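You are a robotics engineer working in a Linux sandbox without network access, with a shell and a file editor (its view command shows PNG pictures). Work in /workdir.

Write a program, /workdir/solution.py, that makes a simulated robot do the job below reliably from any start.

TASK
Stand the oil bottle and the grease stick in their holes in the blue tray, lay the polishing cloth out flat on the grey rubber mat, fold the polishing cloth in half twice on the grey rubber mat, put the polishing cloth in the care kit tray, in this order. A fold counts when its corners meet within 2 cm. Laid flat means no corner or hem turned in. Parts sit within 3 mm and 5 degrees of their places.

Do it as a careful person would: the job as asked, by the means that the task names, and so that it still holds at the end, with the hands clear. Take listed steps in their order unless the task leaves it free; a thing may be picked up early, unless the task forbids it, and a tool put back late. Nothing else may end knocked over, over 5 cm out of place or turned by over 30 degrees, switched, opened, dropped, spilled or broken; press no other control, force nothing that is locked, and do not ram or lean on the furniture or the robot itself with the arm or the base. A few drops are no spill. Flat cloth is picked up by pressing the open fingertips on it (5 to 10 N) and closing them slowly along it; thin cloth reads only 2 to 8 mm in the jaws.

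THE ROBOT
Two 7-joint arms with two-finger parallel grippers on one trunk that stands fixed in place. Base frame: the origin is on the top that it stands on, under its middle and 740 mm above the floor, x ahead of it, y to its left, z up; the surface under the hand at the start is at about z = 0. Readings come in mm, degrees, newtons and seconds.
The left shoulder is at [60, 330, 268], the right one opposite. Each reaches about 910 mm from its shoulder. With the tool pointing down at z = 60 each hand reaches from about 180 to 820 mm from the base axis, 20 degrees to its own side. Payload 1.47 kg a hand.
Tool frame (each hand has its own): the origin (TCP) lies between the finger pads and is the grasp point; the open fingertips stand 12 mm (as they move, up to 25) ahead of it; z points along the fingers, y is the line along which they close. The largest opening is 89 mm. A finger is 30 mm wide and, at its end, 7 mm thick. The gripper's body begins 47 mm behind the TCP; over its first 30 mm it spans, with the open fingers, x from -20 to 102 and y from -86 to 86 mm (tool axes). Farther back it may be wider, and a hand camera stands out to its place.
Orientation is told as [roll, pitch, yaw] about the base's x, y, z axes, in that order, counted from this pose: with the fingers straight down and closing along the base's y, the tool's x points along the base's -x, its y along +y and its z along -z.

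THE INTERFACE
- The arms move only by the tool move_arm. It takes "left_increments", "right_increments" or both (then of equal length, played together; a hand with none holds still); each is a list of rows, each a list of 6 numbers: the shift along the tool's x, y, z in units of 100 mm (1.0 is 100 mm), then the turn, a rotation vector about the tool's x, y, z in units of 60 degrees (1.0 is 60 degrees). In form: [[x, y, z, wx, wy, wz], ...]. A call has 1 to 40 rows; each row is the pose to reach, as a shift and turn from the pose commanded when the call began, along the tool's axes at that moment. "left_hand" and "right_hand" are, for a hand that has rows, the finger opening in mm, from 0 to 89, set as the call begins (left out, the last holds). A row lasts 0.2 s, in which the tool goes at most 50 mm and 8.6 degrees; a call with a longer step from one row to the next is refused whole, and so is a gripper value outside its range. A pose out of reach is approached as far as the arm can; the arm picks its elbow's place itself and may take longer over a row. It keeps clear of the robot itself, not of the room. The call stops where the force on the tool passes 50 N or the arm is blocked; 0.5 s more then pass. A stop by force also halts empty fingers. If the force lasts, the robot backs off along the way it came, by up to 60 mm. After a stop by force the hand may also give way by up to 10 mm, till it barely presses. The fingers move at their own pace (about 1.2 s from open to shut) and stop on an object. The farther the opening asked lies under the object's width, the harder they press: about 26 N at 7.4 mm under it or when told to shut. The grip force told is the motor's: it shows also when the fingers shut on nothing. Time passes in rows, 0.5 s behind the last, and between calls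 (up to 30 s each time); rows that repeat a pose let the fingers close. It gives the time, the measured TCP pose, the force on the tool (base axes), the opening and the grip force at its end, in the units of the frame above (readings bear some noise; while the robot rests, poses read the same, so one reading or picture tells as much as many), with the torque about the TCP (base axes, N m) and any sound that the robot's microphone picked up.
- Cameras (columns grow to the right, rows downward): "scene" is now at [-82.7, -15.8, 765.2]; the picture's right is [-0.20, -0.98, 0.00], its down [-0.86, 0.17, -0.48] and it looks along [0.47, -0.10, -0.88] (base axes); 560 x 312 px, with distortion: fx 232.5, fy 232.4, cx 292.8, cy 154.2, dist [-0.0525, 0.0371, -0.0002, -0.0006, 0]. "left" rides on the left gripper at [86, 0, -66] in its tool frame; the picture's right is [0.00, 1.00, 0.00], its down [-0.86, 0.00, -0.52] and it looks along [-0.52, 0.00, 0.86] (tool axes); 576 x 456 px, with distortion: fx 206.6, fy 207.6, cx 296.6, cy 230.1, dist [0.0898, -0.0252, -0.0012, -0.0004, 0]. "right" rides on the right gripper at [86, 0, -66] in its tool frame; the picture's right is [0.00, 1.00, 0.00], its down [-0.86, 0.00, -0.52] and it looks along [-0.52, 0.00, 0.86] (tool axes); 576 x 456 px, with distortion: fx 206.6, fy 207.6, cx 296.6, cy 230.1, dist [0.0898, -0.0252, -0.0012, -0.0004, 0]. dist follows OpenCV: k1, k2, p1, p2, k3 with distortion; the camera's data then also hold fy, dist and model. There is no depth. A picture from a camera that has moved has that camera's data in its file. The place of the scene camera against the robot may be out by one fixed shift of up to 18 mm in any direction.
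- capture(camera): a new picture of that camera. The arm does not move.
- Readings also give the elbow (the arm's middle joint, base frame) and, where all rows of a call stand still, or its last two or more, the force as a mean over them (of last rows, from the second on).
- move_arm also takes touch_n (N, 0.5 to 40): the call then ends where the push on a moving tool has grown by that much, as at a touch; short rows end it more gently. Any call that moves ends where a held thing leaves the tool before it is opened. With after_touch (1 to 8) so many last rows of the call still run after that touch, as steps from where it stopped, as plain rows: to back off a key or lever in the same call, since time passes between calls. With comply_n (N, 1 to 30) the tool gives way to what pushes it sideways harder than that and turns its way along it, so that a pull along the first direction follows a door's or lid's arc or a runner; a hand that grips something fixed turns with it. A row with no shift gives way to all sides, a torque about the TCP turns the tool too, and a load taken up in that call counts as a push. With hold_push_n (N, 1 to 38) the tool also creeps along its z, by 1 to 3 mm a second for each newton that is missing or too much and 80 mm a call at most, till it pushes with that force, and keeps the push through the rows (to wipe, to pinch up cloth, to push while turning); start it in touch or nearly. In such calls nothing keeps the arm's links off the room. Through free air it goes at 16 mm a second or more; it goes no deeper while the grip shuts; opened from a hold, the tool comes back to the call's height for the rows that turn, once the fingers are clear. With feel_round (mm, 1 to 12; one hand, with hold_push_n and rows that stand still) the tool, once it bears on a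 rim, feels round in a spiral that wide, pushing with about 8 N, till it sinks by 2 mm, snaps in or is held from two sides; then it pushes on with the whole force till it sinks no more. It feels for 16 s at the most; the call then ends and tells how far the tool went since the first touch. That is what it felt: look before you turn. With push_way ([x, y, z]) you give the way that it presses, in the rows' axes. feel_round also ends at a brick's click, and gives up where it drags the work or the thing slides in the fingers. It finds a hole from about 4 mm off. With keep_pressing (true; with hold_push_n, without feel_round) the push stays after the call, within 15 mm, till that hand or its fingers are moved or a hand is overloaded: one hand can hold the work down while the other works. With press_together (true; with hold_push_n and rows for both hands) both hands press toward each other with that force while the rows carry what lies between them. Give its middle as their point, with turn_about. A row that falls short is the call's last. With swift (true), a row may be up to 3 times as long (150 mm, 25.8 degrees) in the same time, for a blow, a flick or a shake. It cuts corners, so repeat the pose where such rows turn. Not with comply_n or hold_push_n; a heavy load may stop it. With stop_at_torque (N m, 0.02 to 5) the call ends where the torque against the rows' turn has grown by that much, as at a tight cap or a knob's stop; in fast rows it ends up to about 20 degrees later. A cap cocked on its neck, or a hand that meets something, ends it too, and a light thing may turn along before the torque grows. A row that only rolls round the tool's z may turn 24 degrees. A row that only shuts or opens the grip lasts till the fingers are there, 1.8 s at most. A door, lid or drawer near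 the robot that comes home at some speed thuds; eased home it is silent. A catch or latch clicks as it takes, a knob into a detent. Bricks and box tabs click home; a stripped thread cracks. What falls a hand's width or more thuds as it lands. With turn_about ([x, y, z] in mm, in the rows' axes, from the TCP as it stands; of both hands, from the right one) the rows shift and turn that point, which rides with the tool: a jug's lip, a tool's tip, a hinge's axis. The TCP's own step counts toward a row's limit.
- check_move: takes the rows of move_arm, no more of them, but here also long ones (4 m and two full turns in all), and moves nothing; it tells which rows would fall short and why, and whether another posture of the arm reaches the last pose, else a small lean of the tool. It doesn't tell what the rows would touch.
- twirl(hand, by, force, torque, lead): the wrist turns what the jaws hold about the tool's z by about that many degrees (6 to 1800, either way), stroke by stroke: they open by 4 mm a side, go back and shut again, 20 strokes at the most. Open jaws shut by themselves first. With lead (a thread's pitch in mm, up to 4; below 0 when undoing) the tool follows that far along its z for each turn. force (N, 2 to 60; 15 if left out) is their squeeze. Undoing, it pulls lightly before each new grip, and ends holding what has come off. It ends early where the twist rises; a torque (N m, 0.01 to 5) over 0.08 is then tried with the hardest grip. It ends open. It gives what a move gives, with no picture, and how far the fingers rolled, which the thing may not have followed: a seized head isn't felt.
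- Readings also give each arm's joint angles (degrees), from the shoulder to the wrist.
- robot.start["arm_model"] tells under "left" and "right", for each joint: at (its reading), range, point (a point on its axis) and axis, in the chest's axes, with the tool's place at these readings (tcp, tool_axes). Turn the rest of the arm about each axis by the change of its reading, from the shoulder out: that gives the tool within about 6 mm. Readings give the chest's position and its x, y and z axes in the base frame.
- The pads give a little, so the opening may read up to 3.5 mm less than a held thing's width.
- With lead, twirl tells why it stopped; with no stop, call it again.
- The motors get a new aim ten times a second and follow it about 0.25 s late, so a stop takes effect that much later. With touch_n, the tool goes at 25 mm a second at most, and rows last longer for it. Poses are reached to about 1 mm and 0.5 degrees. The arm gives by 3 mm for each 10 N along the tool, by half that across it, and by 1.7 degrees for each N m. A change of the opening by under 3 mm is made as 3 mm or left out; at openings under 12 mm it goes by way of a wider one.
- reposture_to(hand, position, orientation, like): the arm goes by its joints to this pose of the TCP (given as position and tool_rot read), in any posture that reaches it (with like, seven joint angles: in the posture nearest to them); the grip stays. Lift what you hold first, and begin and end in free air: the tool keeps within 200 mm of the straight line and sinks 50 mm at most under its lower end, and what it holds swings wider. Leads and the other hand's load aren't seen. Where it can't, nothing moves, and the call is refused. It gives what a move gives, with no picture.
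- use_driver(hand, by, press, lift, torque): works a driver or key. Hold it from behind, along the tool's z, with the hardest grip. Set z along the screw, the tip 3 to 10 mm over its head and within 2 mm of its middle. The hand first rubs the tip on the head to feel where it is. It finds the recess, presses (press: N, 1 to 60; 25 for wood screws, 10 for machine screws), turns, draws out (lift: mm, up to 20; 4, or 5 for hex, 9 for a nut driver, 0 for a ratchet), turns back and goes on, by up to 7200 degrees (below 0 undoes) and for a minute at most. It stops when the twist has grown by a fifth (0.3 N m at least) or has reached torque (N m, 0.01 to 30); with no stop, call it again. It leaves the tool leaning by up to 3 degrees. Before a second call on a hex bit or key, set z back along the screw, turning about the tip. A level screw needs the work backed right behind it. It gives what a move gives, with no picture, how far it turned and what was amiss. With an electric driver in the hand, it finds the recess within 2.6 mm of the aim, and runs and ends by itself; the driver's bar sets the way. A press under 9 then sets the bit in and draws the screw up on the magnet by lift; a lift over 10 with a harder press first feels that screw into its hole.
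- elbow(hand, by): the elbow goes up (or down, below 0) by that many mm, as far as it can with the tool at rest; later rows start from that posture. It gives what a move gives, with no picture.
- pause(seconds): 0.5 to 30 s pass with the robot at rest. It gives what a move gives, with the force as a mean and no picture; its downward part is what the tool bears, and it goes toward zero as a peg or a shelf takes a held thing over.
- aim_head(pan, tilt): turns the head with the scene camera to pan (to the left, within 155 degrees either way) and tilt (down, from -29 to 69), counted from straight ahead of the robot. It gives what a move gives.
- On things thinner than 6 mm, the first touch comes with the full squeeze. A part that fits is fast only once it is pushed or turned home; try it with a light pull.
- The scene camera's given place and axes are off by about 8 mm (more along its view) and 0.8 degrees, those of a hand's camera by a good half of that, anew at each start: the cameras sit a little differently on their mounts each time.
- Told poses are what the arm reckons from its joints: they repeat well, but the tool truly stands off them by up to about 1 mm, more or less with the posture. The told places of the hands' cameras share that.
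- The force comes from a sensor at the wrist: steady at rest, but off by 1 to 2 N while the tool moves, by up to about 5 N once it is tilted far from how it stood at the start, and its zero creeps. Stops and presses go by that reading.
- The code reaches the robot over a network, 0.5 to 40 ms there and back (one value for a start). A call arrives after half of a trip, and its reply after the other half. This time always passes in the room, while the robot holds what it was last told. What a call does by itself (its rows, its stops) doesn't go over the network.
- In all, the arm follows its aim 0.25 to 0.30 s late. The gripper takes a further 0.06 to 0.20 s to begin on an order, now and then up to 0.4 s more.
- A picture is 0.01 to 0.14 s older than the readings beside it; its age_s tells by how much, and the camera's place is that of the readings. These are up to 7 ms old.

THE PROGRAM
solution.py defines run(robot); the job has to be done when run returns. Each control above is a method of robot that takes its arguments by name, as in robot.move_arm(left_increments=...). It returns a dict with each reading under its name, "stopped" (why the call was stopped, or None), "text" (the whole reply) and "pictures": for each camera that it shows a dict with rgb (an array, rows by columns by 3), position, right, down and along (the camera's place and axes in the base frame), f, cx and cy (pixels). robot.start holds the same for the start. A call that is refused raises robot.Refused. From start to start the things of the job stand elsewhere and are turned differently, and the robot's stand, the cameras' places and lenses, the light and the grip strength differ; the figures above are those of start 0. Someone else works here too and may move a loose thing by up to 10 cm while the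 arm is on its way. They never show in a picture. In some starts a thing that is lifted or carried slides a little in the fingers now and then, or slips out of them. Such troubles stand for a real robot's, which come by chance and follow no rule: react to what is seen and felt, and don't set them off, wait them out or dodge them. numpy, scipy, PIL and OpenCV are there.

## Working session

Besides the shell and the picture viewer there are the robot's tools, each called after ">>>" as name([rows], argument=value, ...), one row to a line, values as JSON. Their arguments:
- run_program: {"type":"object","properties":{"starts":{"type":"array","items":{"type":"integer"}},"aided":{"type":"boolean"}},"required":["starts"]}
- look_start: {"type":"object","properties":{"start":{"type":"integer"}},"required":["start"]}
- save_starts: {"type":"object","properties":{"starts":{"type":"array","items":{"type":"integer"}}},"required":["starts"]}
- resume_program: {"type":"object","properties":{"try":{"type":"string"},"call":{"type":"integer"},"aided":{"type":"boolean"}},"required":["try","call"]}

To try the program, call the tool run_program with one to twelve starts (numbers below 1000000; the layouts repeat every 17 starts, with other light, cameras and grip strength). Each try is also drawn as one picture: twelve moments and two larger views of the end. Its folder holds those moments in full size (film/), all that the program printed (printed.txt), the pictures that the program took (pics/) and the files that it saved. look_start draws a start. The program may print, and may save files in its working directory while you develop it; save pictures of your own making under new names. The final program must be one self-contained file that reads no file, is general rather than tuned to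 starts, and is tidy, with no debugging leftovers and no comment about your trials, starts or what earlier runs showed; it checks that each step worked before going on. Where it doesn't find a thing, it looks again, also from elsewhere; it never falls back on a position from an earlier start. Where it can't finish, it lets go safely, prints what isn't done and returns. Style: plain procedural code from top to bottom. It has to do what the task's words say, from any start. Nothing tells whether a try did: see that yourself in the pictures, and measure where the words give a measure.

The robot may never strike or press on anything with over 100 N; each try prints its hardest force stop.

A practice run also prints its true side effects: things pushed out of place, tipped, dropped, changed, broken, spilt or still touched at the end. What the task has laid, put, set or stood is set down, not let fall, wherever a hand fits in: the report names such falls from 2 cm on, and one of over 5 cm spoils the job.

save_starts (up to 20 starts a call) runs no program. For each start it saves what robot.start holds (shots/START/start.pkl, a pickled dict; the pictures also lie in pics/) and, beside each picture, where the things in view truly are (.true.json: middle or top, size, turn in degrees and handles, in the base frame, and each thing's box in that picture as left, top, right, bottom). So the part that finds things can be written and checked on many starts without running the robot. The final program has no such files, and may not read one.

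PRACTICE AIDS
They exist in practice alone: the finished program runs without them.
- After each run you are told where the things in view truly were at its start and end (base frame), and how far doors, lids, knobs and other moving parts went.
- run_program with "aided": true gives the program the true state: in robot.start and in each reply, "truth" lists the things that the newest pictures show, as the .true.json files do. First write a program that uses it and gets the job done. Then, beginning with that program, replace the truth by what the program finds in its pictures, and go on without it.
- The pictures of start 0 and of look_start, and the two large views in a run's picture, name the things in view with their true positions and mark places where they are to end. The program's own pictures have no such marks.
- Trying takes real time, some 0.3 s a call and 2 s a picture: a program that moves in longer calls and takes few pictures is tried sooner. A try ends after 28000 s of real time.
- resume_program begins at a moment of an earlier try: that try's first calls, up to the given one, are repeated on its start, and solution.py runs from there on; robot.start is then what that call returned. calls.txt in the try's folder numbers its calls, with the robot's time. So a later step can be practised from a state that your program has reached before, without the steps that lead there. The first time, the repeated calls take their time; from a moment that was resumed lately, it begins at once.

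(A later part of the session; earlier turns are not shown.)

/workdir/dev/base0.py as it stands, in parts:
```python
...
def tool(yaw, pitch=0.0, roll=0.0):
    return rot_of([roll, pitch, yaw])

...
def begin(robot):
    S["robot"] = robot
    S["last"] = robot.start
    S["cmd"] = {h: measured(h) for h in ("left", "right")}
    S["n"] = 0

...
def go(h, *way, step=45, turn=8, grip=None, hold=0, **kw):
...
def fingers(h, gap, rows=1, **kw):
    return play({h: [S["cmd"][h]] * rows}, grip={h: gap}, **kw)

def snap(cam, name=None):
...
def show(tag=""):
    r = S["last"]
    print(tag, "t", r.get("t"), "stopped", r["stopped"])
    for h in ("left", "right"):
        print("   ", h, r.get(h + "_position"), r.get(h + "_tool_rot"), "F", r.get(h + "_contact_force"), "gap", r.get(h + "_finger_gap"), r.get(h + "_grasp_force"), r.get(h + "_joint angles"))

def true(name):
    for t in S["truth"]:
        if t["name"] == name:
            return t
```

>>> run_program(starts=[0], aided=true)

```text
start 0: the program ran to its end; ended at 17 s after 18 calls; force stops 0; side effects: none; picture: runs/002_start0/film.png
truly, at the start (base frame, mm): rail oil bottle middle [362.0, -334.0, 47.0], turned -113.0 degrees; grease stick middle [228.0, -424.0, 32.0], turned -62.0 degrees; polishing cloth middle [166.0, -133.0, 21.0], its own corners [[68.0, -195.0, 1.0], [131.0, -88.0, 1.0], [266.0, -163.0, 1.0], [211.0, -272.0, 1.0]], 29% lying open; grey rubber mat top [491.0, 4.0, 3.0], turned 45.0 degrees; care kit tray top [767.0, 223.0, 4.0], turned 45.0 degrees
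truly, at the end (base frame, mm): rail oil bottle middle [362.0, -334.0, 47.0], turned -113.0 degrees; grease stick middle [228.0, -424.0, 32.0], turned -62.0 degrees; polishing cloth middle [166.0, -133.0, 21.0], its own corners [[68.0, -195.0, 1.0], [131.0, -88.0, 1.0], [266.0, -163.0, 1.0], [211.0, -272.0, 1.0]], 29% lying open; grey rubber mat top [491.0, 4.0, 3.0], turned 45.0 degrees; care kit tray top [767.0, 223.0, 4.0], turned 45.0 degrees; care kit tray middle [746.0, 244.0, 15.0], turned 45.0 degrees; ball bearing middle [469.0, 623.0, 11.0], turned 52.0 degrees; ball bearing middle [506.0, 668.0, 11.0], turned 43.0 degrees; spare bearing bin middle [445.0, 644.0, 35.0], turned 47.0 degrees
 [110.0, -49.0, 12.0], [59.0, -165.0, 2.0], [211.0, -272.0, 1.0]], 'top_z': 68.0, 'own_corners': [[68.0, -195.0, 1.0], [131.0, -88.0, 1.0], [266.0, -163.0, 1.0], [211.0, -272.0, 1.0]], 'lies_open': 0.29}, {'name': 'grey rubber mat', 'top': [491.0, 4.0, 3.0], 'size': [410.0, 370.0], 'yaw': 45.0}, {'name': 'care kit tray', 'top': [767.0, 223.0, 4.0], 'size': [224.0, 224.0], 'yaw': 45.0}, {'name': 'care kit tray', 'centre': [746.0, 244.0, 15.0], 'size': [234.0, 294.0, 30.0], 'yaw': 45.0, 'tilt': 0, 'foot_top_z': [0.0, 30.0]}, {'name': 'ball bearing', 'centre': [469.0, 623.0, 11.0], 'size': [42.0, 42.0, 13.0], 'yaw': 52.0, 'tilt': 0, 'foot_top_z': [4.0, 17.0]}]
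 t 5.0 stopped None
    left [660.6, 329.7, 110.6] [0.1, 0.0, 0.0] F [-0.1, 0.1, -0.2] gap 88.9 0.1 [-9.2, 32.3, 11.4, 93.0, -7.4, 55.4, -175.4]
    right [397.8, -236.6, 296.9] [0.0, 0.0, 0.0] F [0.1, 0.2, 0.2] gap 88.9 0.1 [63.8, -33.5, -37.7, 128.9, -20.1, 79.3, -145.2]
 t 7.7 stopped None
    left [660.1, 329.1, 130.0] [-0.1, -0.2, 44.9] F [0.2, 0.3, -0.1] gap 88.9 0.1 [-3.5, 30.2, 4.4, 92.3, -2.6, 57.4, -133.4]
    right [397.8, -236.5, 296.9] [0.0, 0.0, 0.0] F [-0.1, 0.0, -0.1] gap 88.9 0.1 [63.8, -33.5, -37.7, 128.9, -20.1, 79.3, -145.2]
 t 9.4 stopped None
    left [660.3, 329.9, 130.1] [-0.1, -0.2, 44.9] F [0.0, 0.4, 0.1] gap 88.9 0.0 [-3.5, 30.2, 4.3, 92.3, -2.6, 57.4, -133.5]
    right [240.1, -150.4, 199.9] [0.0, -0.1, 0.0] F [0.3, -0.4, 0.3] gap 88.9 0.1 [65.5, -46.4, -18.2, 157.7, -14.2, 67.8, -121.8]
 t 15.7 stopped None
    left [659.7, 329.5, 129.8] [-0.1, -0.2, 44.9] F [-0.2, -0.1, -0.1] gap 88.9 0.1 [-3.5, 30.2, 4.4, 92.4, -2.7, 57.3, -133.4]
    right [199.4, -424.3, 100.4] [0.0, -0.2, -0.1] F [0.4, -0.1, 0.1] gap 88.9 0.1 [11.4, -94.3, -57.4, 178.3, -57.5, 95.0, -169.9]
t: 16.9
left_position: [659.7, 329.7, 129.8]
left_tool_rot: [-0.1, -0.2, 44.9]
left_contact_force: [-0.2, 0.1, 0.0]
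left_torque: [-0.01, -0.03, 0.0]
left_finger_gap: 88.9
left_grasp_force: 0.0
left_joint angles: [-3.5, 30.2, 4.4, 92.4, -2.6, 57.3, -133.5]
left_elbow: [251.9, 338.0, 495.1]
right_position: [200.0, -423.6, 99.5]
right_tool_rot: [-0.2, -0.1, 0.0]
right_contact_force: [0.3, -0.3, 0.2]
right_torque: [0.05, 0.05, 0.0]
right_finger_gap: 88.9
right_grasp_force: 0.0
right_joint angles: [11.7, -93.9, -57.4, 178.4, -57.7, 94.8, -169.7]
right_elbow: [-219.1, -433.1, 276.0]
chest position: [-0.0, -0.0, 268.0]
chest axes: [[1.0, 0.0, 0.0], [0.0, 1.0, 0.0], [0.0, 0.0, 1.0]]
head pan, tilt: [0.0, 55.1] dict_keys([])
```

```bash
cd /workdir; ls -R runs/002_start0 | head -80; head -c 2500 runs/002_start0/printed.txt | tail -c 1500; cat runs/002_start0/calls.txt
```

```text
runs/002_start0:
calls.txt
film
film.png
pics
printed.txt
solution.py
v001_tray0.pkl
v002_tray1.pkl
v003_tray2.pkl
v004_cloth0.pkl
v005_cloth1.pkl
v006_cloth2.pkl
v007_bottle.pkl
v008_stick.pkl
v009_scene.pkl

runs/002_start0/film:
00_0s.png
01_0s.png
02_5s.png
03_5s.png
04_11s.png
05_11s.png
06_17s.png
07_17s.png
08_17s.png
09_17s.png
10_17s.png
11_17s.png

runs/002_start0/pics:
000_left.json
000_left.png
000_right.json
000_right.png
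000_scene.json
000_scene.png
002_left.json
002_left.png
005_left.json
005_left.png
007_left.json
007_left.png
009_right.json
009_right.png
012_right.json
012_right.png
014_right.json
014_right.png
016_right.json
016_right.png
018_right.json
018_right.png
021_scene.json
021_scene.png
1, 65.6, -175.0]
left_elbow: [220.9, 315.0, 518.1]
right_position: [397.7, -236.6, 296.9]
right_tool_rot: [0.0, 0.0, 0.0]
right_contact_force: [0.1, 0.1, 0.0]
right_torque: [-0.01, 0.01, 0.0]
right_finger_gap: 88.9
right_grasp_force: 0.1
right_joint angles: [63.8, -33.5, -37.7, 128.9, -20.1, 79.4, -145.2]
right_elbow: [33.0, -458.1, 535.2]
left joints allow a turn about the tool's z of: [0.0, -360.0]
chest position: [-0.0, -0.0, 268.0]
chest axes: [[1.0, 0.0, 0.0], [0.0, 1.0, 0.0], [0.0, 0.0, 1.0]]
head pan, tilt: [-11.5, 61.3]
dict_keys(['stopped', 'text', 't', 'left_position', 'left_tool_rot', 'left_contact_force', 'left_torque', 'left_finger_gap', 'left_grasp_force', 'left_joint angles', 'left_elbow', 'right_position', 'right_tool_rot', 'right_contact_force', 'right_torque', 'right_finger_gap', 'right_grasp_force', 'right_joint angles', 'right_elbow', "left joints allow a turn about the tool's z of", 'chest position', 'chest axes', 'head pan, tilt', 'truth', 'pictures']) dict_keys([])
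[{'name': 'rail oil bottle', 'centre': [362.0, -334.0, 47.0], 'size': [32.0, 32.0, 94.0], 'yaw': -113.0, 'tilt': 0, 'foot_top_z': [0.0, 94.0]}, {'name': 'grease stick', 'centre': [228.0, -424.0, 32.0], 'size': [22.0, 22.0, 64.0], 'yaw': -62.0, 'tilt': 0, 'foot_top_z': [0.0, 64.0]}, {'name': 'polishing cloth', 'centre': [166.0, -133.0, 21.0], 'corners': [[311.0, -124.0, 13.0], [110.0, -49.0, 12.0], [59.0, -165.0, 2.0], [211.0, -272.0, 1.0]], 'top_z': 68.0, 'own_corners': [[68.0, -195.0, 1.0], 1 3.0 s move_arm
2 3.0 s capture
3 5.0 s move_arm
4 5.1 s capture
5 7.7 s move_arm
6 7.7 s capture
7 9.4 s move_arm
8 9.4 s capture
9 10.8 s move_arm
10 10.9 s capture
11 12.3 s move_arm
12 12.3 s capture
13 14.1 s move_arm
14 14.1 s capture
15 15.7 s move_arm
16 15.7 s capture
17 16.9 s aim_head
18 16.9 s capture
```

View /workdir/runs/002_start0/film.png

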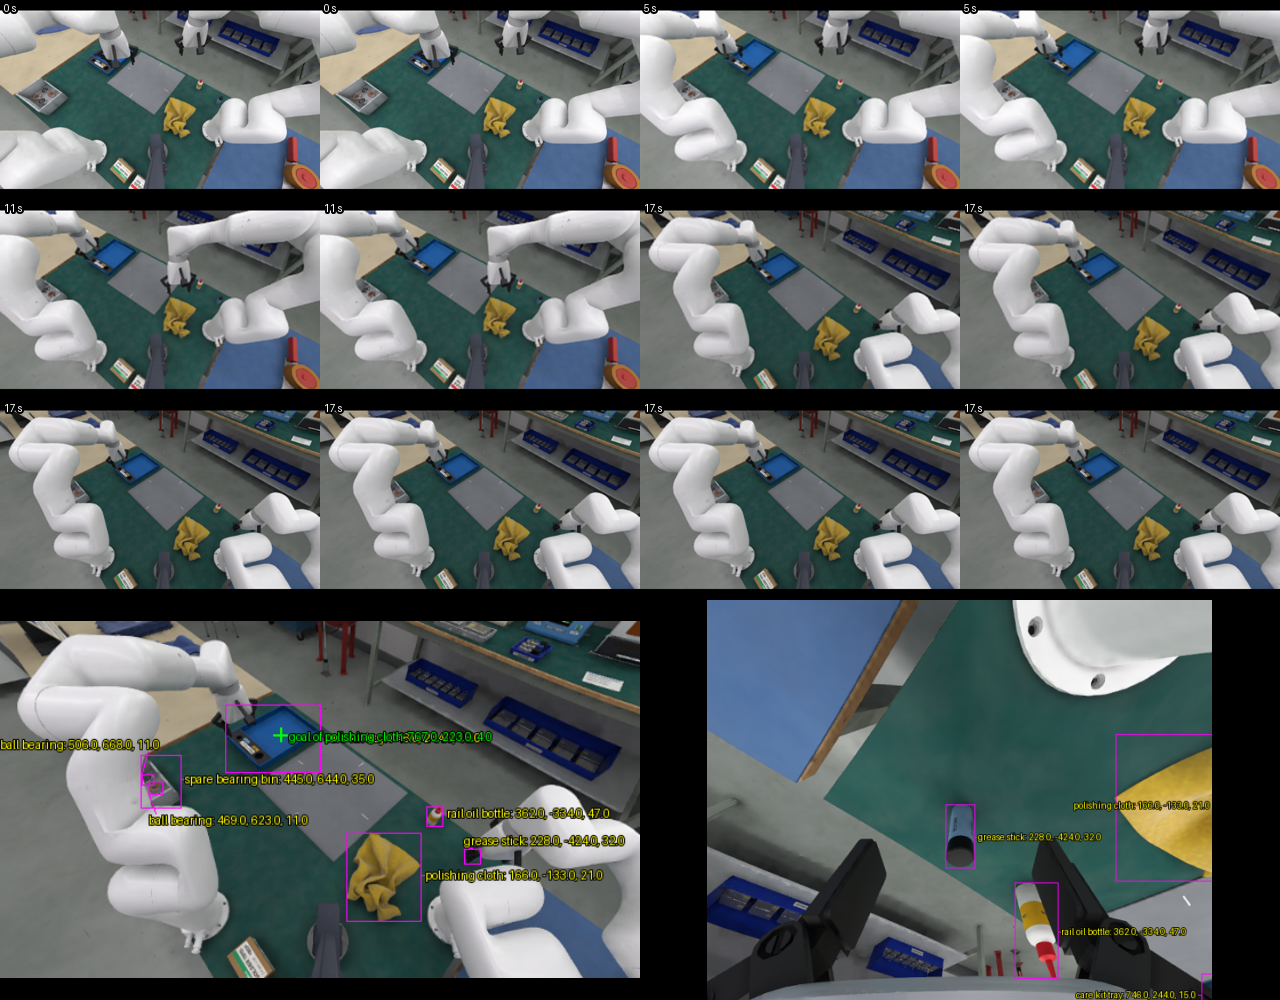

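```bash
cd /workdir; cat > dev/mont.py <<'EOF'
import sys, glob, pickle, cv2, numpy as np, os
# usage: mont.py out cols scale files...
out, cols, sc = sys.argv[1], int(sys.argv[2]), float(sys.argv[3])
ims=[]
for f in sys.argv[4:]:
    if f.endswith('.pkl'):
        im=pickle.load(open(f,'rb'))['pic']['rgb'][:,:,::-1].copy()
    else: im=cv2.imread(f)
    im=cv2.resize(im,None,fx=sc,fy=sc,interpolation=cv2.INTER_AREA if sc<1 else cv2.INTER_CUBIC)
    lab=os.path.basename(f)[:-4]
    if len(set(os.path.dirname(x) for x in sys.argv[4:]))>1: lab=f.split('/')[1].split('_')[-1]+' '+lab
    cv2.putText(im,lab,(3,12),0,0.45,(0,0,0),3);cv2.putText(im,lab,(3,12),0,0.45,(255,255,255),1)
    ims.append(im)
H=max(i.shape[0] for i in ims);W=max(i.shape[1] for i in ims)
rows=[]
for k in range(0,len(ims),cols):
    r=ims[k:k+cols]; h=max(i.shape[0] for i in r)
    row=np.zeros((h,W*cols,3),np.uint8)
    for j,i in enumerate(r): row[:i.shape[0],j*W:j*W+i.shape[1]]=i
    rows.append(row)
cv2.imwrite('/workdir/tmp/'+out+'.png',np.vstack(rows))
EOF
python3 dev/mont.py a 3 1 runs/002_start0/v*.pkl
```

```text
(no output)
```

View /workdir/tmp/a.png

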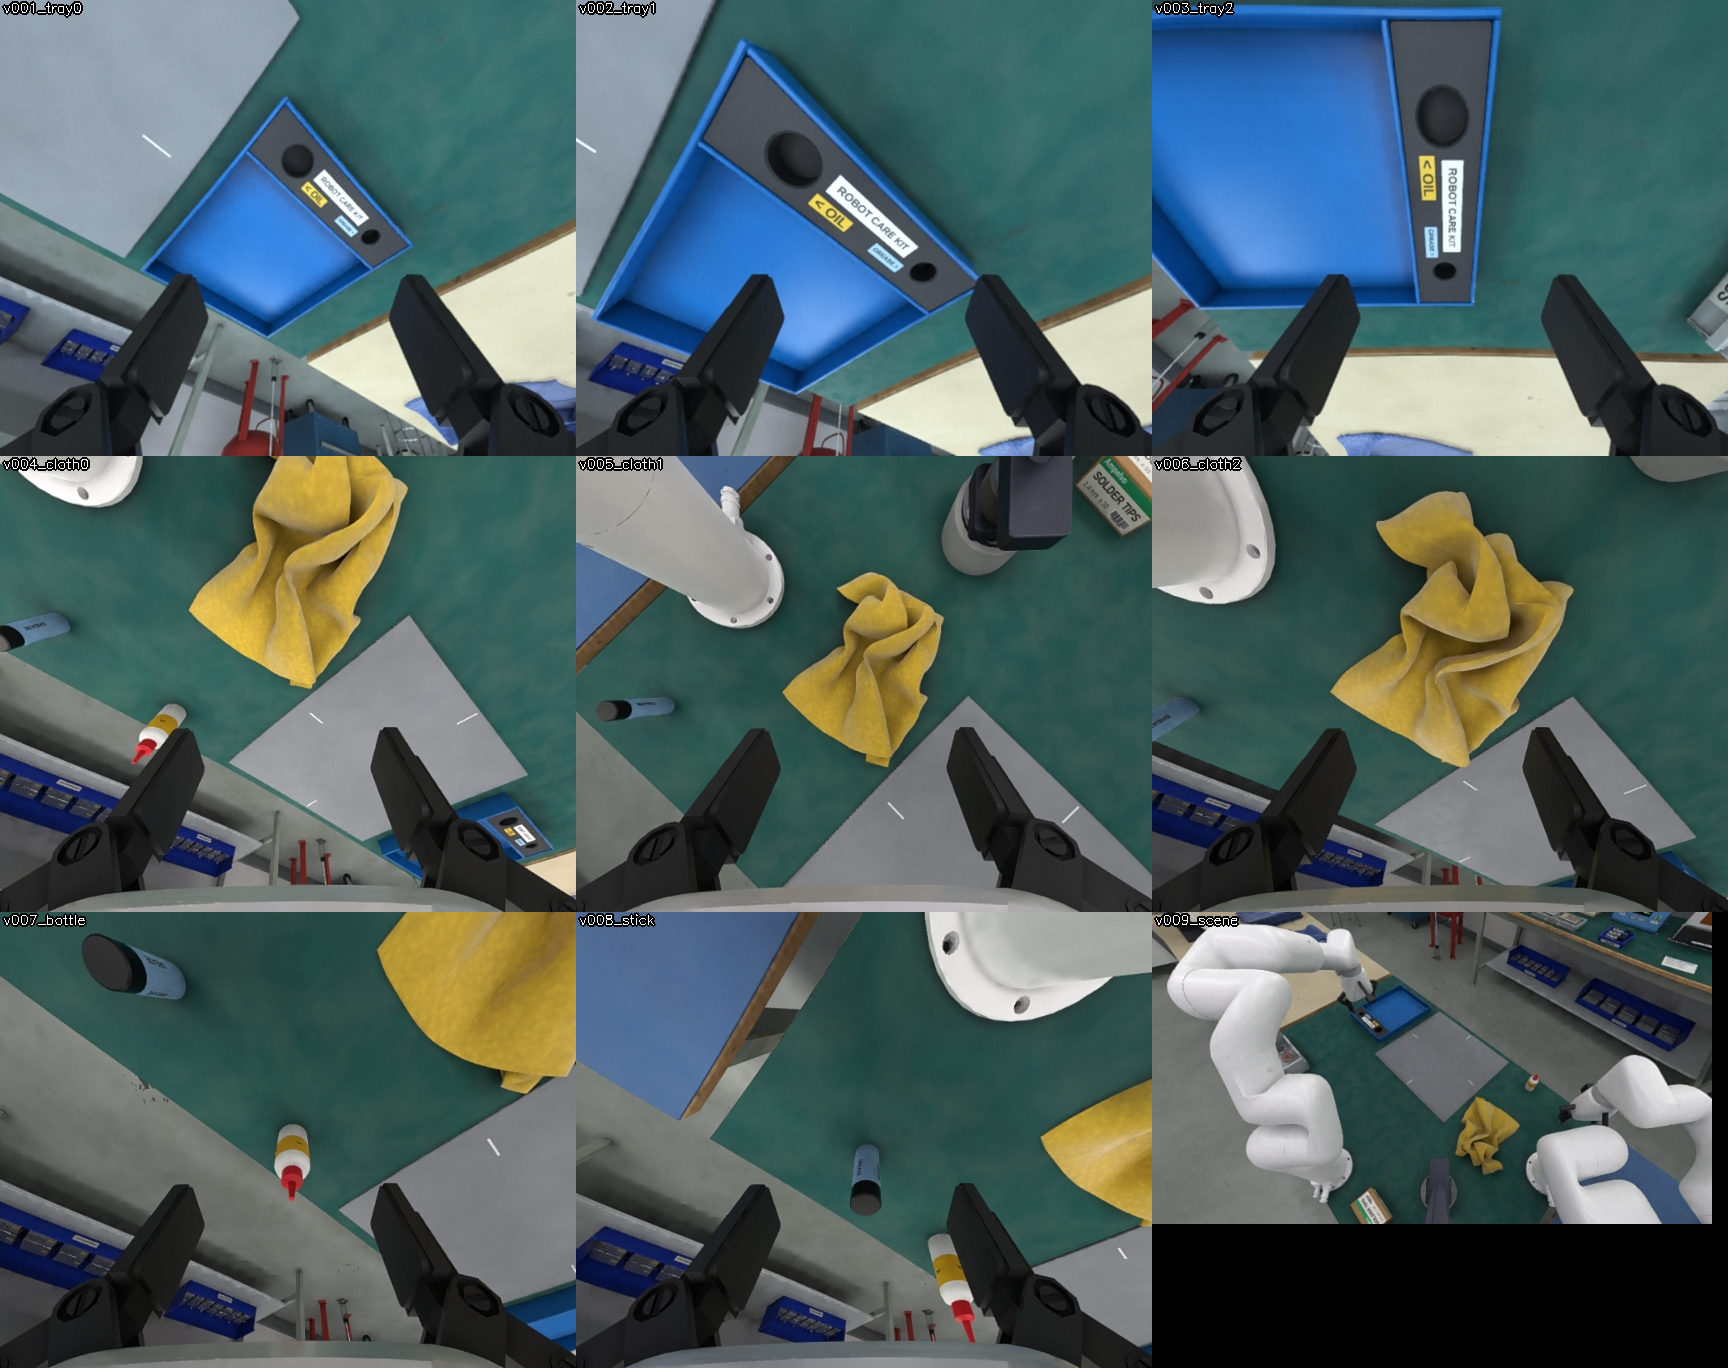

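```bash
cd /workdir/dev && cat > e2.py <<'EOF'
def cl(tag):
    t = true("polishing cloth")
    print(tag, t and {k: t[k] for k in ("centre", "own_corners", "top_z", "lies_open")})

def run(robot):
    begin(robot)
    T=time.time()
    go("left", ([450, 150, 60], tool(90)))
    for g in (89, 70, 55, 40, 25, 12, 0):
        go("left", [450, 150, 40], grip=g, hold=4)
        r = go("left", [450, 150, 5], step=5, touch_n=4)
        print(g, r["left_position"], r["left_contact_force"], r["left_finger_gap"], r["stopped"], r["t"])
    go("left", ([450, 250, 300], tool(90)), grip=89)
    print("real", time.time()-T)
    c = np.array([211, -272, 1.0]); d = np.array([-0.15, 0.99, 0])
    p = c + 25 * d
    go("right", ([p[0], p[1], 100], tool(-8)), grip=45)
    snap("right", "pre")
    go("right", [p[0], p[1], 45])
    r = go("right", [p[0], p[1], 10], step=5, touch_n=4); show("touch")
    r = fingers("right", 0, rows=8, hold_push_n=7); show("closed"); print(r["text"][:600])
    snap("right", "closed")
    go("right", [p[0], p[1], 120], step=25); show("lift")
    snap("right", "lift"); cl("lift")
    go("right", [250, -200, 350], [350, -100, 480], step=30, hold=4); show("high")
    print("real", time.time()-T)
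    snap("right", "high"); cl("high")
    snap("scene", "high")
    go("left", ([450, 200, 250], tool(0)))
    go("left", ([450, 200, 250], tool(0, 0, -50)))
    show()
    snap("left", "high")
    print("real", time.time()-T)
EOF
cat base0.py e2.py > ../solution.py
```

```text
(no output)
```

>>> run_program(starts=[0], aided=true)

```text
start 0: the program ran to its end; ended at 44 s after 30 calls; force stops 0; side effects: none; picture: runs/003_start0/film.png
truly, at the start (base frame, mm): rail oil bottle middle [362.0, -334.0, 47.0], turned -113.0 degrees; grease stick middle [228.0, -424.0, 32.0], turned -62.0 degrees; polishing cloth middle [166.0, -133.0, 21.0], its own corners [[68.0, -195.0, 1.0], [131.0, -88.0, 1.0], [266.0, -163.0, 1.0], [211.0, -272.0, 1.0]], 29% lying open; grey rubber mat top [491.0, 4.0, 3.0], turned 45.0 degrees; care kit tray top [767.0, 223.0, 4.0], turned 45.0 degrees
truly, at the end (base frame, mm): rail oil bottle middle [362.0, -334.0, 47.0], turned -113.0 degrees; grease stick middle [228.0, -424.0, 32.0], turned -62.0 degrees; polishing cloth middle [166.0, -133.0, 21.0], its own corners [[68.0, -195.0, 1.0], [131.0, -88.0, 1.0], [266.0, -163.0, 1.0], [211.0, -272.0, 1.0]], 29% lying open; grey rubber mat top [491.0, 4.0, 3.0], turned 45.0 degrees; care kit tray top [767.0, 223.0, 4.0], turned 45.0 degrees; care kit tray middle [746.0, 244.0, 15.0], turned 45.0 degrees
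 lies on the row's line, as far along as the tool got 24.9
real 25.348618984222412
touch t 31.2 stopped None
    left [448.6, 250.4, 299.6] [0.1, 0.1, 90.0] F [0.5, 0.3, 0.0] gap 88.9 0.0 [27.3, -16.4, -13.8, 121.5, -3.9, 74.6, -74.9]
    right [208.0, -247.0, 49.9] [0.1, -0.2, -7.9] F [0.3, 0.1, 0.2] gap 45.4 0.0 [74.5, -115.6, -86.7, 181.4, -86.2, 115.4, -96.2]
closed t 33.6 stopped None
    left [448.6, 250.3, 299.6] [0.1, 0.1, 90.0] F [0.2, 0.4, -0.4] gap 88.9 0.1 [27.3, -16.4, -13.8, 121.5, -3.9, 74.6, -74.9]
    right [209.0, -247.0, 42.2] [-0.4, 0.3, -7.9] F [0.2, -0.1, 0.1] gap 0.0 18.6 [74.4, -113.9, -89.4, 181.0, -88.7, 114.3, -96.4]
t: 33.6
left_position: [448.6, 250.3, 299.6]
left_tool_rot: [0.1, 0.1, 90.0]
left_contact_force: [0.2, 0.4, -0.4]
left_mean force: [0.36, 0.32, -0.15]
left_torque: [-0.05, 0.04, 0.0]
left_finger_gap: 88.9
left_grasp_force: 0.1
left_joint angles: [27.3, -16.4, -13.8, 121.5, -3.9, 74.6, -74.9]
left_elbow: [36.0, 357.0, 563.9]
right_position: [209.0, -247.0, 42.2]
right_tool_rot: [-0.4, 0.3, -7.9]
right_contact_force: [0.2, -0.1, 0.1]
right_mean force: [0.4, -0.08, 0.02]
right_torque: [0.01, 0.04, 0.0]
right_finger_gap: 0.0
right_grasp_force: 18.6
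right_joint angles: [74.4, -113.9, -89.4, 181.0, 
lift t 35.0 stopped None
    left [448.7, 250.5, 299.6] [0.1, 0.1, 90.0] F [0.4, 0.4, -0.1] gap 88.9 0.0 [27.3, -16.4, -13.8, 121.5, -3.9, 74.6, -74.9]
    right [205.7, -247.5, 119.8] [-0.2, 0.0, -7.9] F [0.4, 0.0, 0.2] gap 0.0 18.6 [87.0, -105.2, -55.9, 174.4, -57.3, 108.4, -90.0]
lift {'centre': [166.0, -133.0, 21.0], 'own_corners': [[68.0, -195.0, 1.0], [131.0, -88.0, 1.0], [266.0, -163.0, 1.0], [211.0, -272.0, 1.0]], 'top_z': 68.0, 'lies_open': 0.29}
high t 39.4 stopped None
    left [448.6, 250.4, 299.6] [0.1, 0.1, 90.0] F [0.5, 0.4, 0.0] gap 88.9 0.0 [27.3, -16.4, -13.8, 121.5, -3.9, 74.6, -74.9]
    right [347.0, -103.1, 481.7] [-0.1, 0.2, -7.8] F [0.3, 0.1, 0.1] gap 0.0 18.1 [131.0, -39.0, -50.7, 86.2, -32.8, 116.9, -100.8]
real 41.39521145820618
high {'centre': [166.0, -133.0, 21.0], 'own_corners': [[68.0, -195.0, 1.0], [131.0, -88.0, 1.0], [266.0, -163.0, 1.0], [211.0, -272.0, 1.0]], 'top_z': 68.0, 'lies_open': 0.29}
 t 44.5 stopped None
    left [448.8, 199.8, 249.7] [-49.8, -0.3, -0.2] F [1.1, 0.7, 1.3] gap 88.9 0.1 [76.9, -46.7, -71.6, 138.9, 6.9, 50.0, -175.5]
    right [347.1, -103.1, 481.6] [-0.1, 0.2, -7.8] F [0.2, 0.0, 0.1] gap 0.0 18.2 [131.0, -39.0, -50.7, 86.3, -32.8, 116.8, -100.9]
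real 49.47655248641968
```

```bash
cd /workdir; R=$(ls -d runs/* | tail -1); echo $R; grep -v "^    left" $R/printed.txt; python3 dev/mont.py a 3 1 $R/v*.pkl
```

```text
runs/003_start0
89 [449.8, 149.7, 15.3] [-0.5, 0.6, 1.3] 88.9 stopped in row 7 (left hand): the force on the tool changed by as much as was asked; the commanded pose now lies on the row's line, as far along as the tool got 6.5
70 [450.3, 150.6, 21.8] [0.1, 0.4, 1.0] 69.8 stopped in row 6 (left hand): the force on the tool changed by as much as was asked; the commanded pose now lies on the row's line, as far along as the tool got 9.8
55 [450.0, 150.0, 25.1] [-0.4, 0.3, 0.6] 54.7 stopped in row 5 (left hand): the force on the tool changed by as much as was asked; the commanded pose now lies on the row's line, as far along as the tool got 12.9
40 [449.8, 149.1, 27.4] [-0.7, 0.3, 1.8] 39.6 stopped in row 5 (left hand): the force on the tool changed by as much as was asked; the commanded pose now lies on the row's line, as far along as the tool got 15.9
25 [449.9, 150.2, 28.3] [-0.4, 0.0, 0.8] 24.8 stopped in row 4 (left hand): the force on the tool changed by as much as was asked; the commanded pose now lies on the row's line, as far along as the tool got 18.9
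12 [450.5, 150.1, 28.3] [-0.7, 0.0, 1.3] 11.5 stopped in row 4 (left hand): the force on the tool changed by as much as was asked; the commanded pose now lies on the row's line, as far along as the tool got 21.9
0 [449.6, 150.2, 27.6] [-0.5, -0.3, 1.1] 0.0 stopped in row 4 (left hand): the force on the tool changed by as much as was asked; the commanded pose now lies on the row's line, as far along as the tool got 24.9
real 25.348618984222412
touch t 31.2 stopped None
    right [208.0, -247.0, 49.9] [0.1, -0.2, -7.9] F [0.3, 0.1, 0.2] gap 45.4 0.0 [74.5, -115.6, -86.7, 181.4, -86.2, 115.4, -96.2]
closed t 33.6 stopped None
    right [209.0, -247.0, 42.2] [-0.4, 0.3, -7.9] F [0.2, -0.1, 0.1] gap 0.0 18.6 [74.4, -113.9, -89.4, 181.0, -88.7, 114.3, -96.4]
t: 33.6
left_position: [448.6, 250.3, 299.6]
left_tool_rot: [0.1, 0.1, 90.0]
left_contact_force: [0.2, 0.4, -0.4]
left_mean force: [0.36, 0.32, -0.15]
left_torque: [-0.05, 0.04, 0.0]
left_finger_gap: 88.9
left_grasp_force: 0.1
left_joint angles: [27.3, -16.4, -13.8, 121.5, -3.9, 74.6, -74.9]
left_elbow: [36.0, 357.0, 563.9]
right_position: [209.0, -247.0, 42.2]
right_tool_rot: [-0.4, 0.3, -7.9]
right_contact_force: [0.2, -0.1, 0.1]
right_mean force: [0.4, -0.08, 0.02]
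right_torque: [0.01, 0.04, 0.0]
right_finger_gap: 0.0
right_grasp_force: 18.6
right_joint angles: [74.4, -113.9, -89.4, 181.0, 
lift t 35.0 stopped None
    right [205.7, -247.5, 119.8] [-0.2, 0.0, -7.9] F [0.4, 0.0, 0.2] gap 0.0 18.6 [87.0, -105.2, -55.9, 174.4, -57.3, 108.4, -90.0]
lift {'centre': [166.0, -133.0, 21.0], 'own_corners': [[68.0, -195.0, 1.0], [131.0, -88.0, 1.0], [266.0, -163.0, 1.0], [211.0, -272.0, 1.0]], 'top_z': 68.0, 'lies_open': 0.29}
high t 39.4 stopped None
    right [347.0, -103.1, 481.7] [-0.1, 0.2, -7.8] F [0.3, 0.1, 0.1] gap 0.0 18.1 [131.0, -39.0, -50.7, 86.2, -32.8, 116.9, -100.8]
real 41.39521145820618
high {'centre': [166.0, -133.0, 21.0], 'own_corners': [[68.0, -195.0, 1.0], [131.0, -88.0, 1.0], [266.0, -163.0, 1.0], [211.0, -272.0, 1.0]], 'top_z': 68.0, 'lies_open': 0.29}
 t 44.5 stopped None
    right [347.1, -103.1, 481.6] [-0.1, 0.2, -7.8] F [0.2, 0.0, 0.1] gap 0.0 18.2 [131.0, -39.0, -50.7, 86.3, -32.8, 116.8, -100.9]
real 49.47655248641968
```

View /workdir/tmp/a.png

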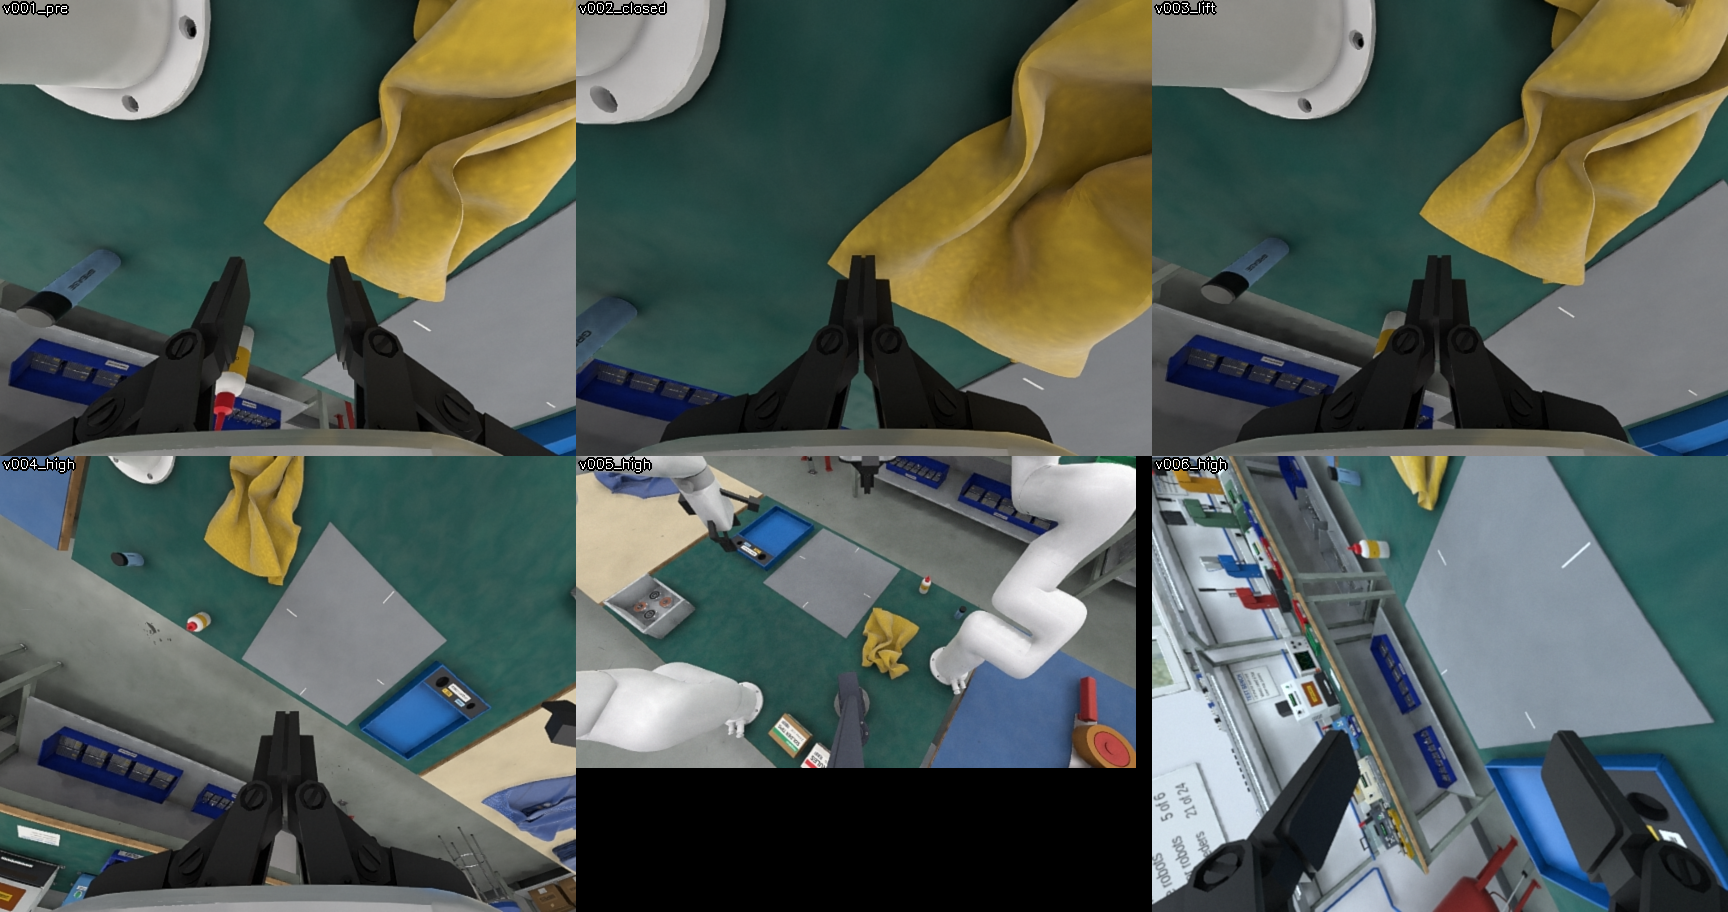

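```bash
cd /workdir/dev && cat > e2.py <<'EOF'
def cl(tag):
    t = true("polishing cloth")
    print(tag, t and {k: t[k] for k in ("centre", "own_corners", "top_z", "lies_open")})

def run(robot):
    begin(robot)
    T=time.time()
    go("right", ([300, -560, 300], tool(-60)))
    c = np.array([211, -272, 1.0]); d = np.array([-0.15, 0.99, 0])
    p = c + 32 * d
    go("left", ([p[0], p[1]+60, 200], tool(-50)), ([p[0], p[1], 100], tool(-65)), grip=40)
    snap("left", "pre")
    go("left", [p[0], p[1], 45])
    r = go("left", [p[0], p[1], 10], step=5, touch_n=4); show("touch")
    r = fingers("left", 0, rows=8, hold_push_n=7); show("closed")
    snap("left", "closed")
    go("left", [p[0], p[1], 120], step=25); show("lift")
    snap("left", "lift"); cl("lift")
    go("left", [230, -170, 300], ([400, 30, 480], tool(0)), step=30, hold=4); show("high")
    print("real", time.time()-T)
    snap("left", "high"); cl("high")
    snap("scene", "high")
    go("right", ([400, -300, 280], tool(-40)), ([400, -300, 280], tool(-90, 0, 0)))
    show()
    go("right", ([400, -300, 280], Rot.from_euler("x", 100, degrees=True).as_matrix() @ tool(-90)))
    show()
    snap("right", "high"); cl("high")
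    print("real", time.time()-T)
EOF
cat base0.py e2.py > ../solution.py
```

```text
(no output)
```

>>> run_program(starts=[0], aided=true)

```text
start 0: the program ran to its end; ended at 31 s after 15 calls; force stops 0; side effects: ck cloth is still touched; picture: runs/004_start0/film.png
truly, at the start (base frame, mm): rail oil bottle middle [362.0, -334.0, 47.0], turned -113.0 degrees; grease stick middle [228.0, -424.0, 32.0], turned -62.0 degrees; polishing cloth middle [166.0, -133.0, 21.0], its own corners [[68.0, -195.0, 1.0], [131.0, -88.0, 1.0], [266.0, -163.0, 1.0], [211.0, -272.0, 1.0]], 29% lying open; grey rubber mat top [491.0, 4.0, 3.0], turned 45.0 degrees; care kit tray top [767.0, 223.0, 4.0], turned 45.0 degrees
truly, at the end (base frame, mm): rail oil bottle middle [362.0, -334.0, 47.0], turned -113.0 degrees; grease stick middle [228.0, -424.0, 32.0], turned -62.0 degrees; polishing cloth middle [370.0, 24.0, 279.0], its own corners [[387.0, 25.0, 201.0], [328.0, -8.0, 78.0], [373.0, 20.0, 173.0], [422.0, 10.0, 440.0]], 15% lying open; grey rubber mat top [491.0, 4.0, 3.0], turned 45.0 degrees; care kit tray top [767.0, 223.0, 4.0], turned 45.0 degrees
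touch t 9.5 stopped stopped in row 6 (left hand): the force on the tool changed by as much as was asked; the commanded pose now lies on the row's line, as far along as the tool got
    left [206.2, -240.4, 26.2] [0.0, 0.2, -65.1] F [0.1, -0.1, 0.8] gap 40.0 0.5 [68.1, 38.1, 8.7, 98.5, -7.7, 44.1, -164.6]
    right [300.4, -559.7, 299.7] [0.2, 0.1, -60.2] F [0.0, 0.0, 0.5] gap 88.9 0.1 [26.6, -51.3, -47.5, 129.3, -34.9, 90.6, -128.0]
closed t 16.5 stopped None
    left [207.6, -241.7, 26.5] [-0.1, -0.2, -64.9] F [0.4, 1.9, 8.0] gap 2.5 8.5 [67.8, 38.2, 8.9, 98.5, -7.9, 43.8, -164.4]
    right [300.4, -559.7, 299.7] [0.2, 0.1, -60.2] F [0.0, 0.2, 0.6] gap 88.9 0.0 [26.6, -51.3, -47.5, 129.3, -34.9, 90.6, -128.0]
lift t 18.7 stopped None
    left [204.9, -239.6, 114.9] [0.0, -0.1, -64.9] F [0.3, 0.2, -0.5] gap 2.5 7.6 [65.9, 29.5, 11.7, 96.7, -7.0, 54.4, -164.7]
    right [300.4, -559.7, 299.7] [0.2, 0.1, -60.2] F [-0.1, 0.2, 0.6] gap 88.9 0.0 [26.6, -51.3, -47.5, 129.3, -34.9, 90.6, -128.0]
lift {'centre': [168.0, -136.0, 32.0], 'own_corners': [[50.0, -190.0, 4.0], [131.0, -88.0, 1.0], [266.0, -163.0, 1.0], [192.0, -268.0, 79.0]], 'top_z': 109.0, 'lies_open': 0.28}
high t 23.7 stopped None
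    left [398.9, 29.2, 475.9] [0.2, -0.1, 0.0] F [-0.2, -0.1, -0.4] gap 2.5 8.2 [41.8, 2.9, -0.1, 71.8, -0.2, 105.3, -138.3]
    right [300.4, -559.7, 299.7] [0.2, 0.1, -60.2] F [0.0, 0.1, 0.5] gap 88.9 0.0 [26.6, -51.3, -47.5, 129.3, -34.9, 90.6, -128.0]
real 57.606531858444214
high {'centre': [370.0, 28.0, 279.0], 'own_corners': [[390.0, 32.0, 201.0], [315.0, -4.0, 78.0], [379.0, 30.0, 172.0], [423.0, 10.0, 440.0]], 'top_z': 468.0, 'lies_open': 0.16}
 t 27.9 stopped None
    left [398.9, 29.3, 476.0] [0.2, -0.1, 0.0] F [-0.1, -0.1, -0.4] gap 2.5 7.5 [41.8, 2.9, -0.1, 71.8, -0.2, 105.3, -138.3]
    right [400.3, -300.2, 280.5] [0.0, 0.0, -90.3] F [-0.2, -0.4, 0.1] gap 88.9 0.1 [36.9, -30.3, -26.0, 133.4, -13.2, 74.6, -72.1]
 t 31.1 stopped None
    left [398.9, 29.3, 476.0] [0.2, -0.1, 0.0] F [-0.2, -0.2, -0.4] gap 2.5 8.2 [41.8, 2.9, -0.1, 71.8, -0.2, 105.3, -138.3]
    right [400.5, -300.4, 280.3] [179.9, 79.7, 89.7] F [0.8, 0.6, 1.9] gap 88.9 0.2 [67.5, -62.9, -97.0, 138.2, 32.8, 75.6, -118.6]
high {'centre': [370.0, 24.0, 279.0], 'own_corners': [[387.0, 25.0, 201.0], [328.0, -8.0, 78.0], [373.0, 20.0, 173.0], [422.0, 10.0, 440.0]], 'top_z': 468.0, 'lies_open': 0.15}
real 80.9481270313263
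```

```bash
cd /workdir; R=$(ls -d runs/* | tail -1); echo $R; python3 dev/mont.py a 3 1 $R/v*.pkl
```

```text
runs/004_start0
```

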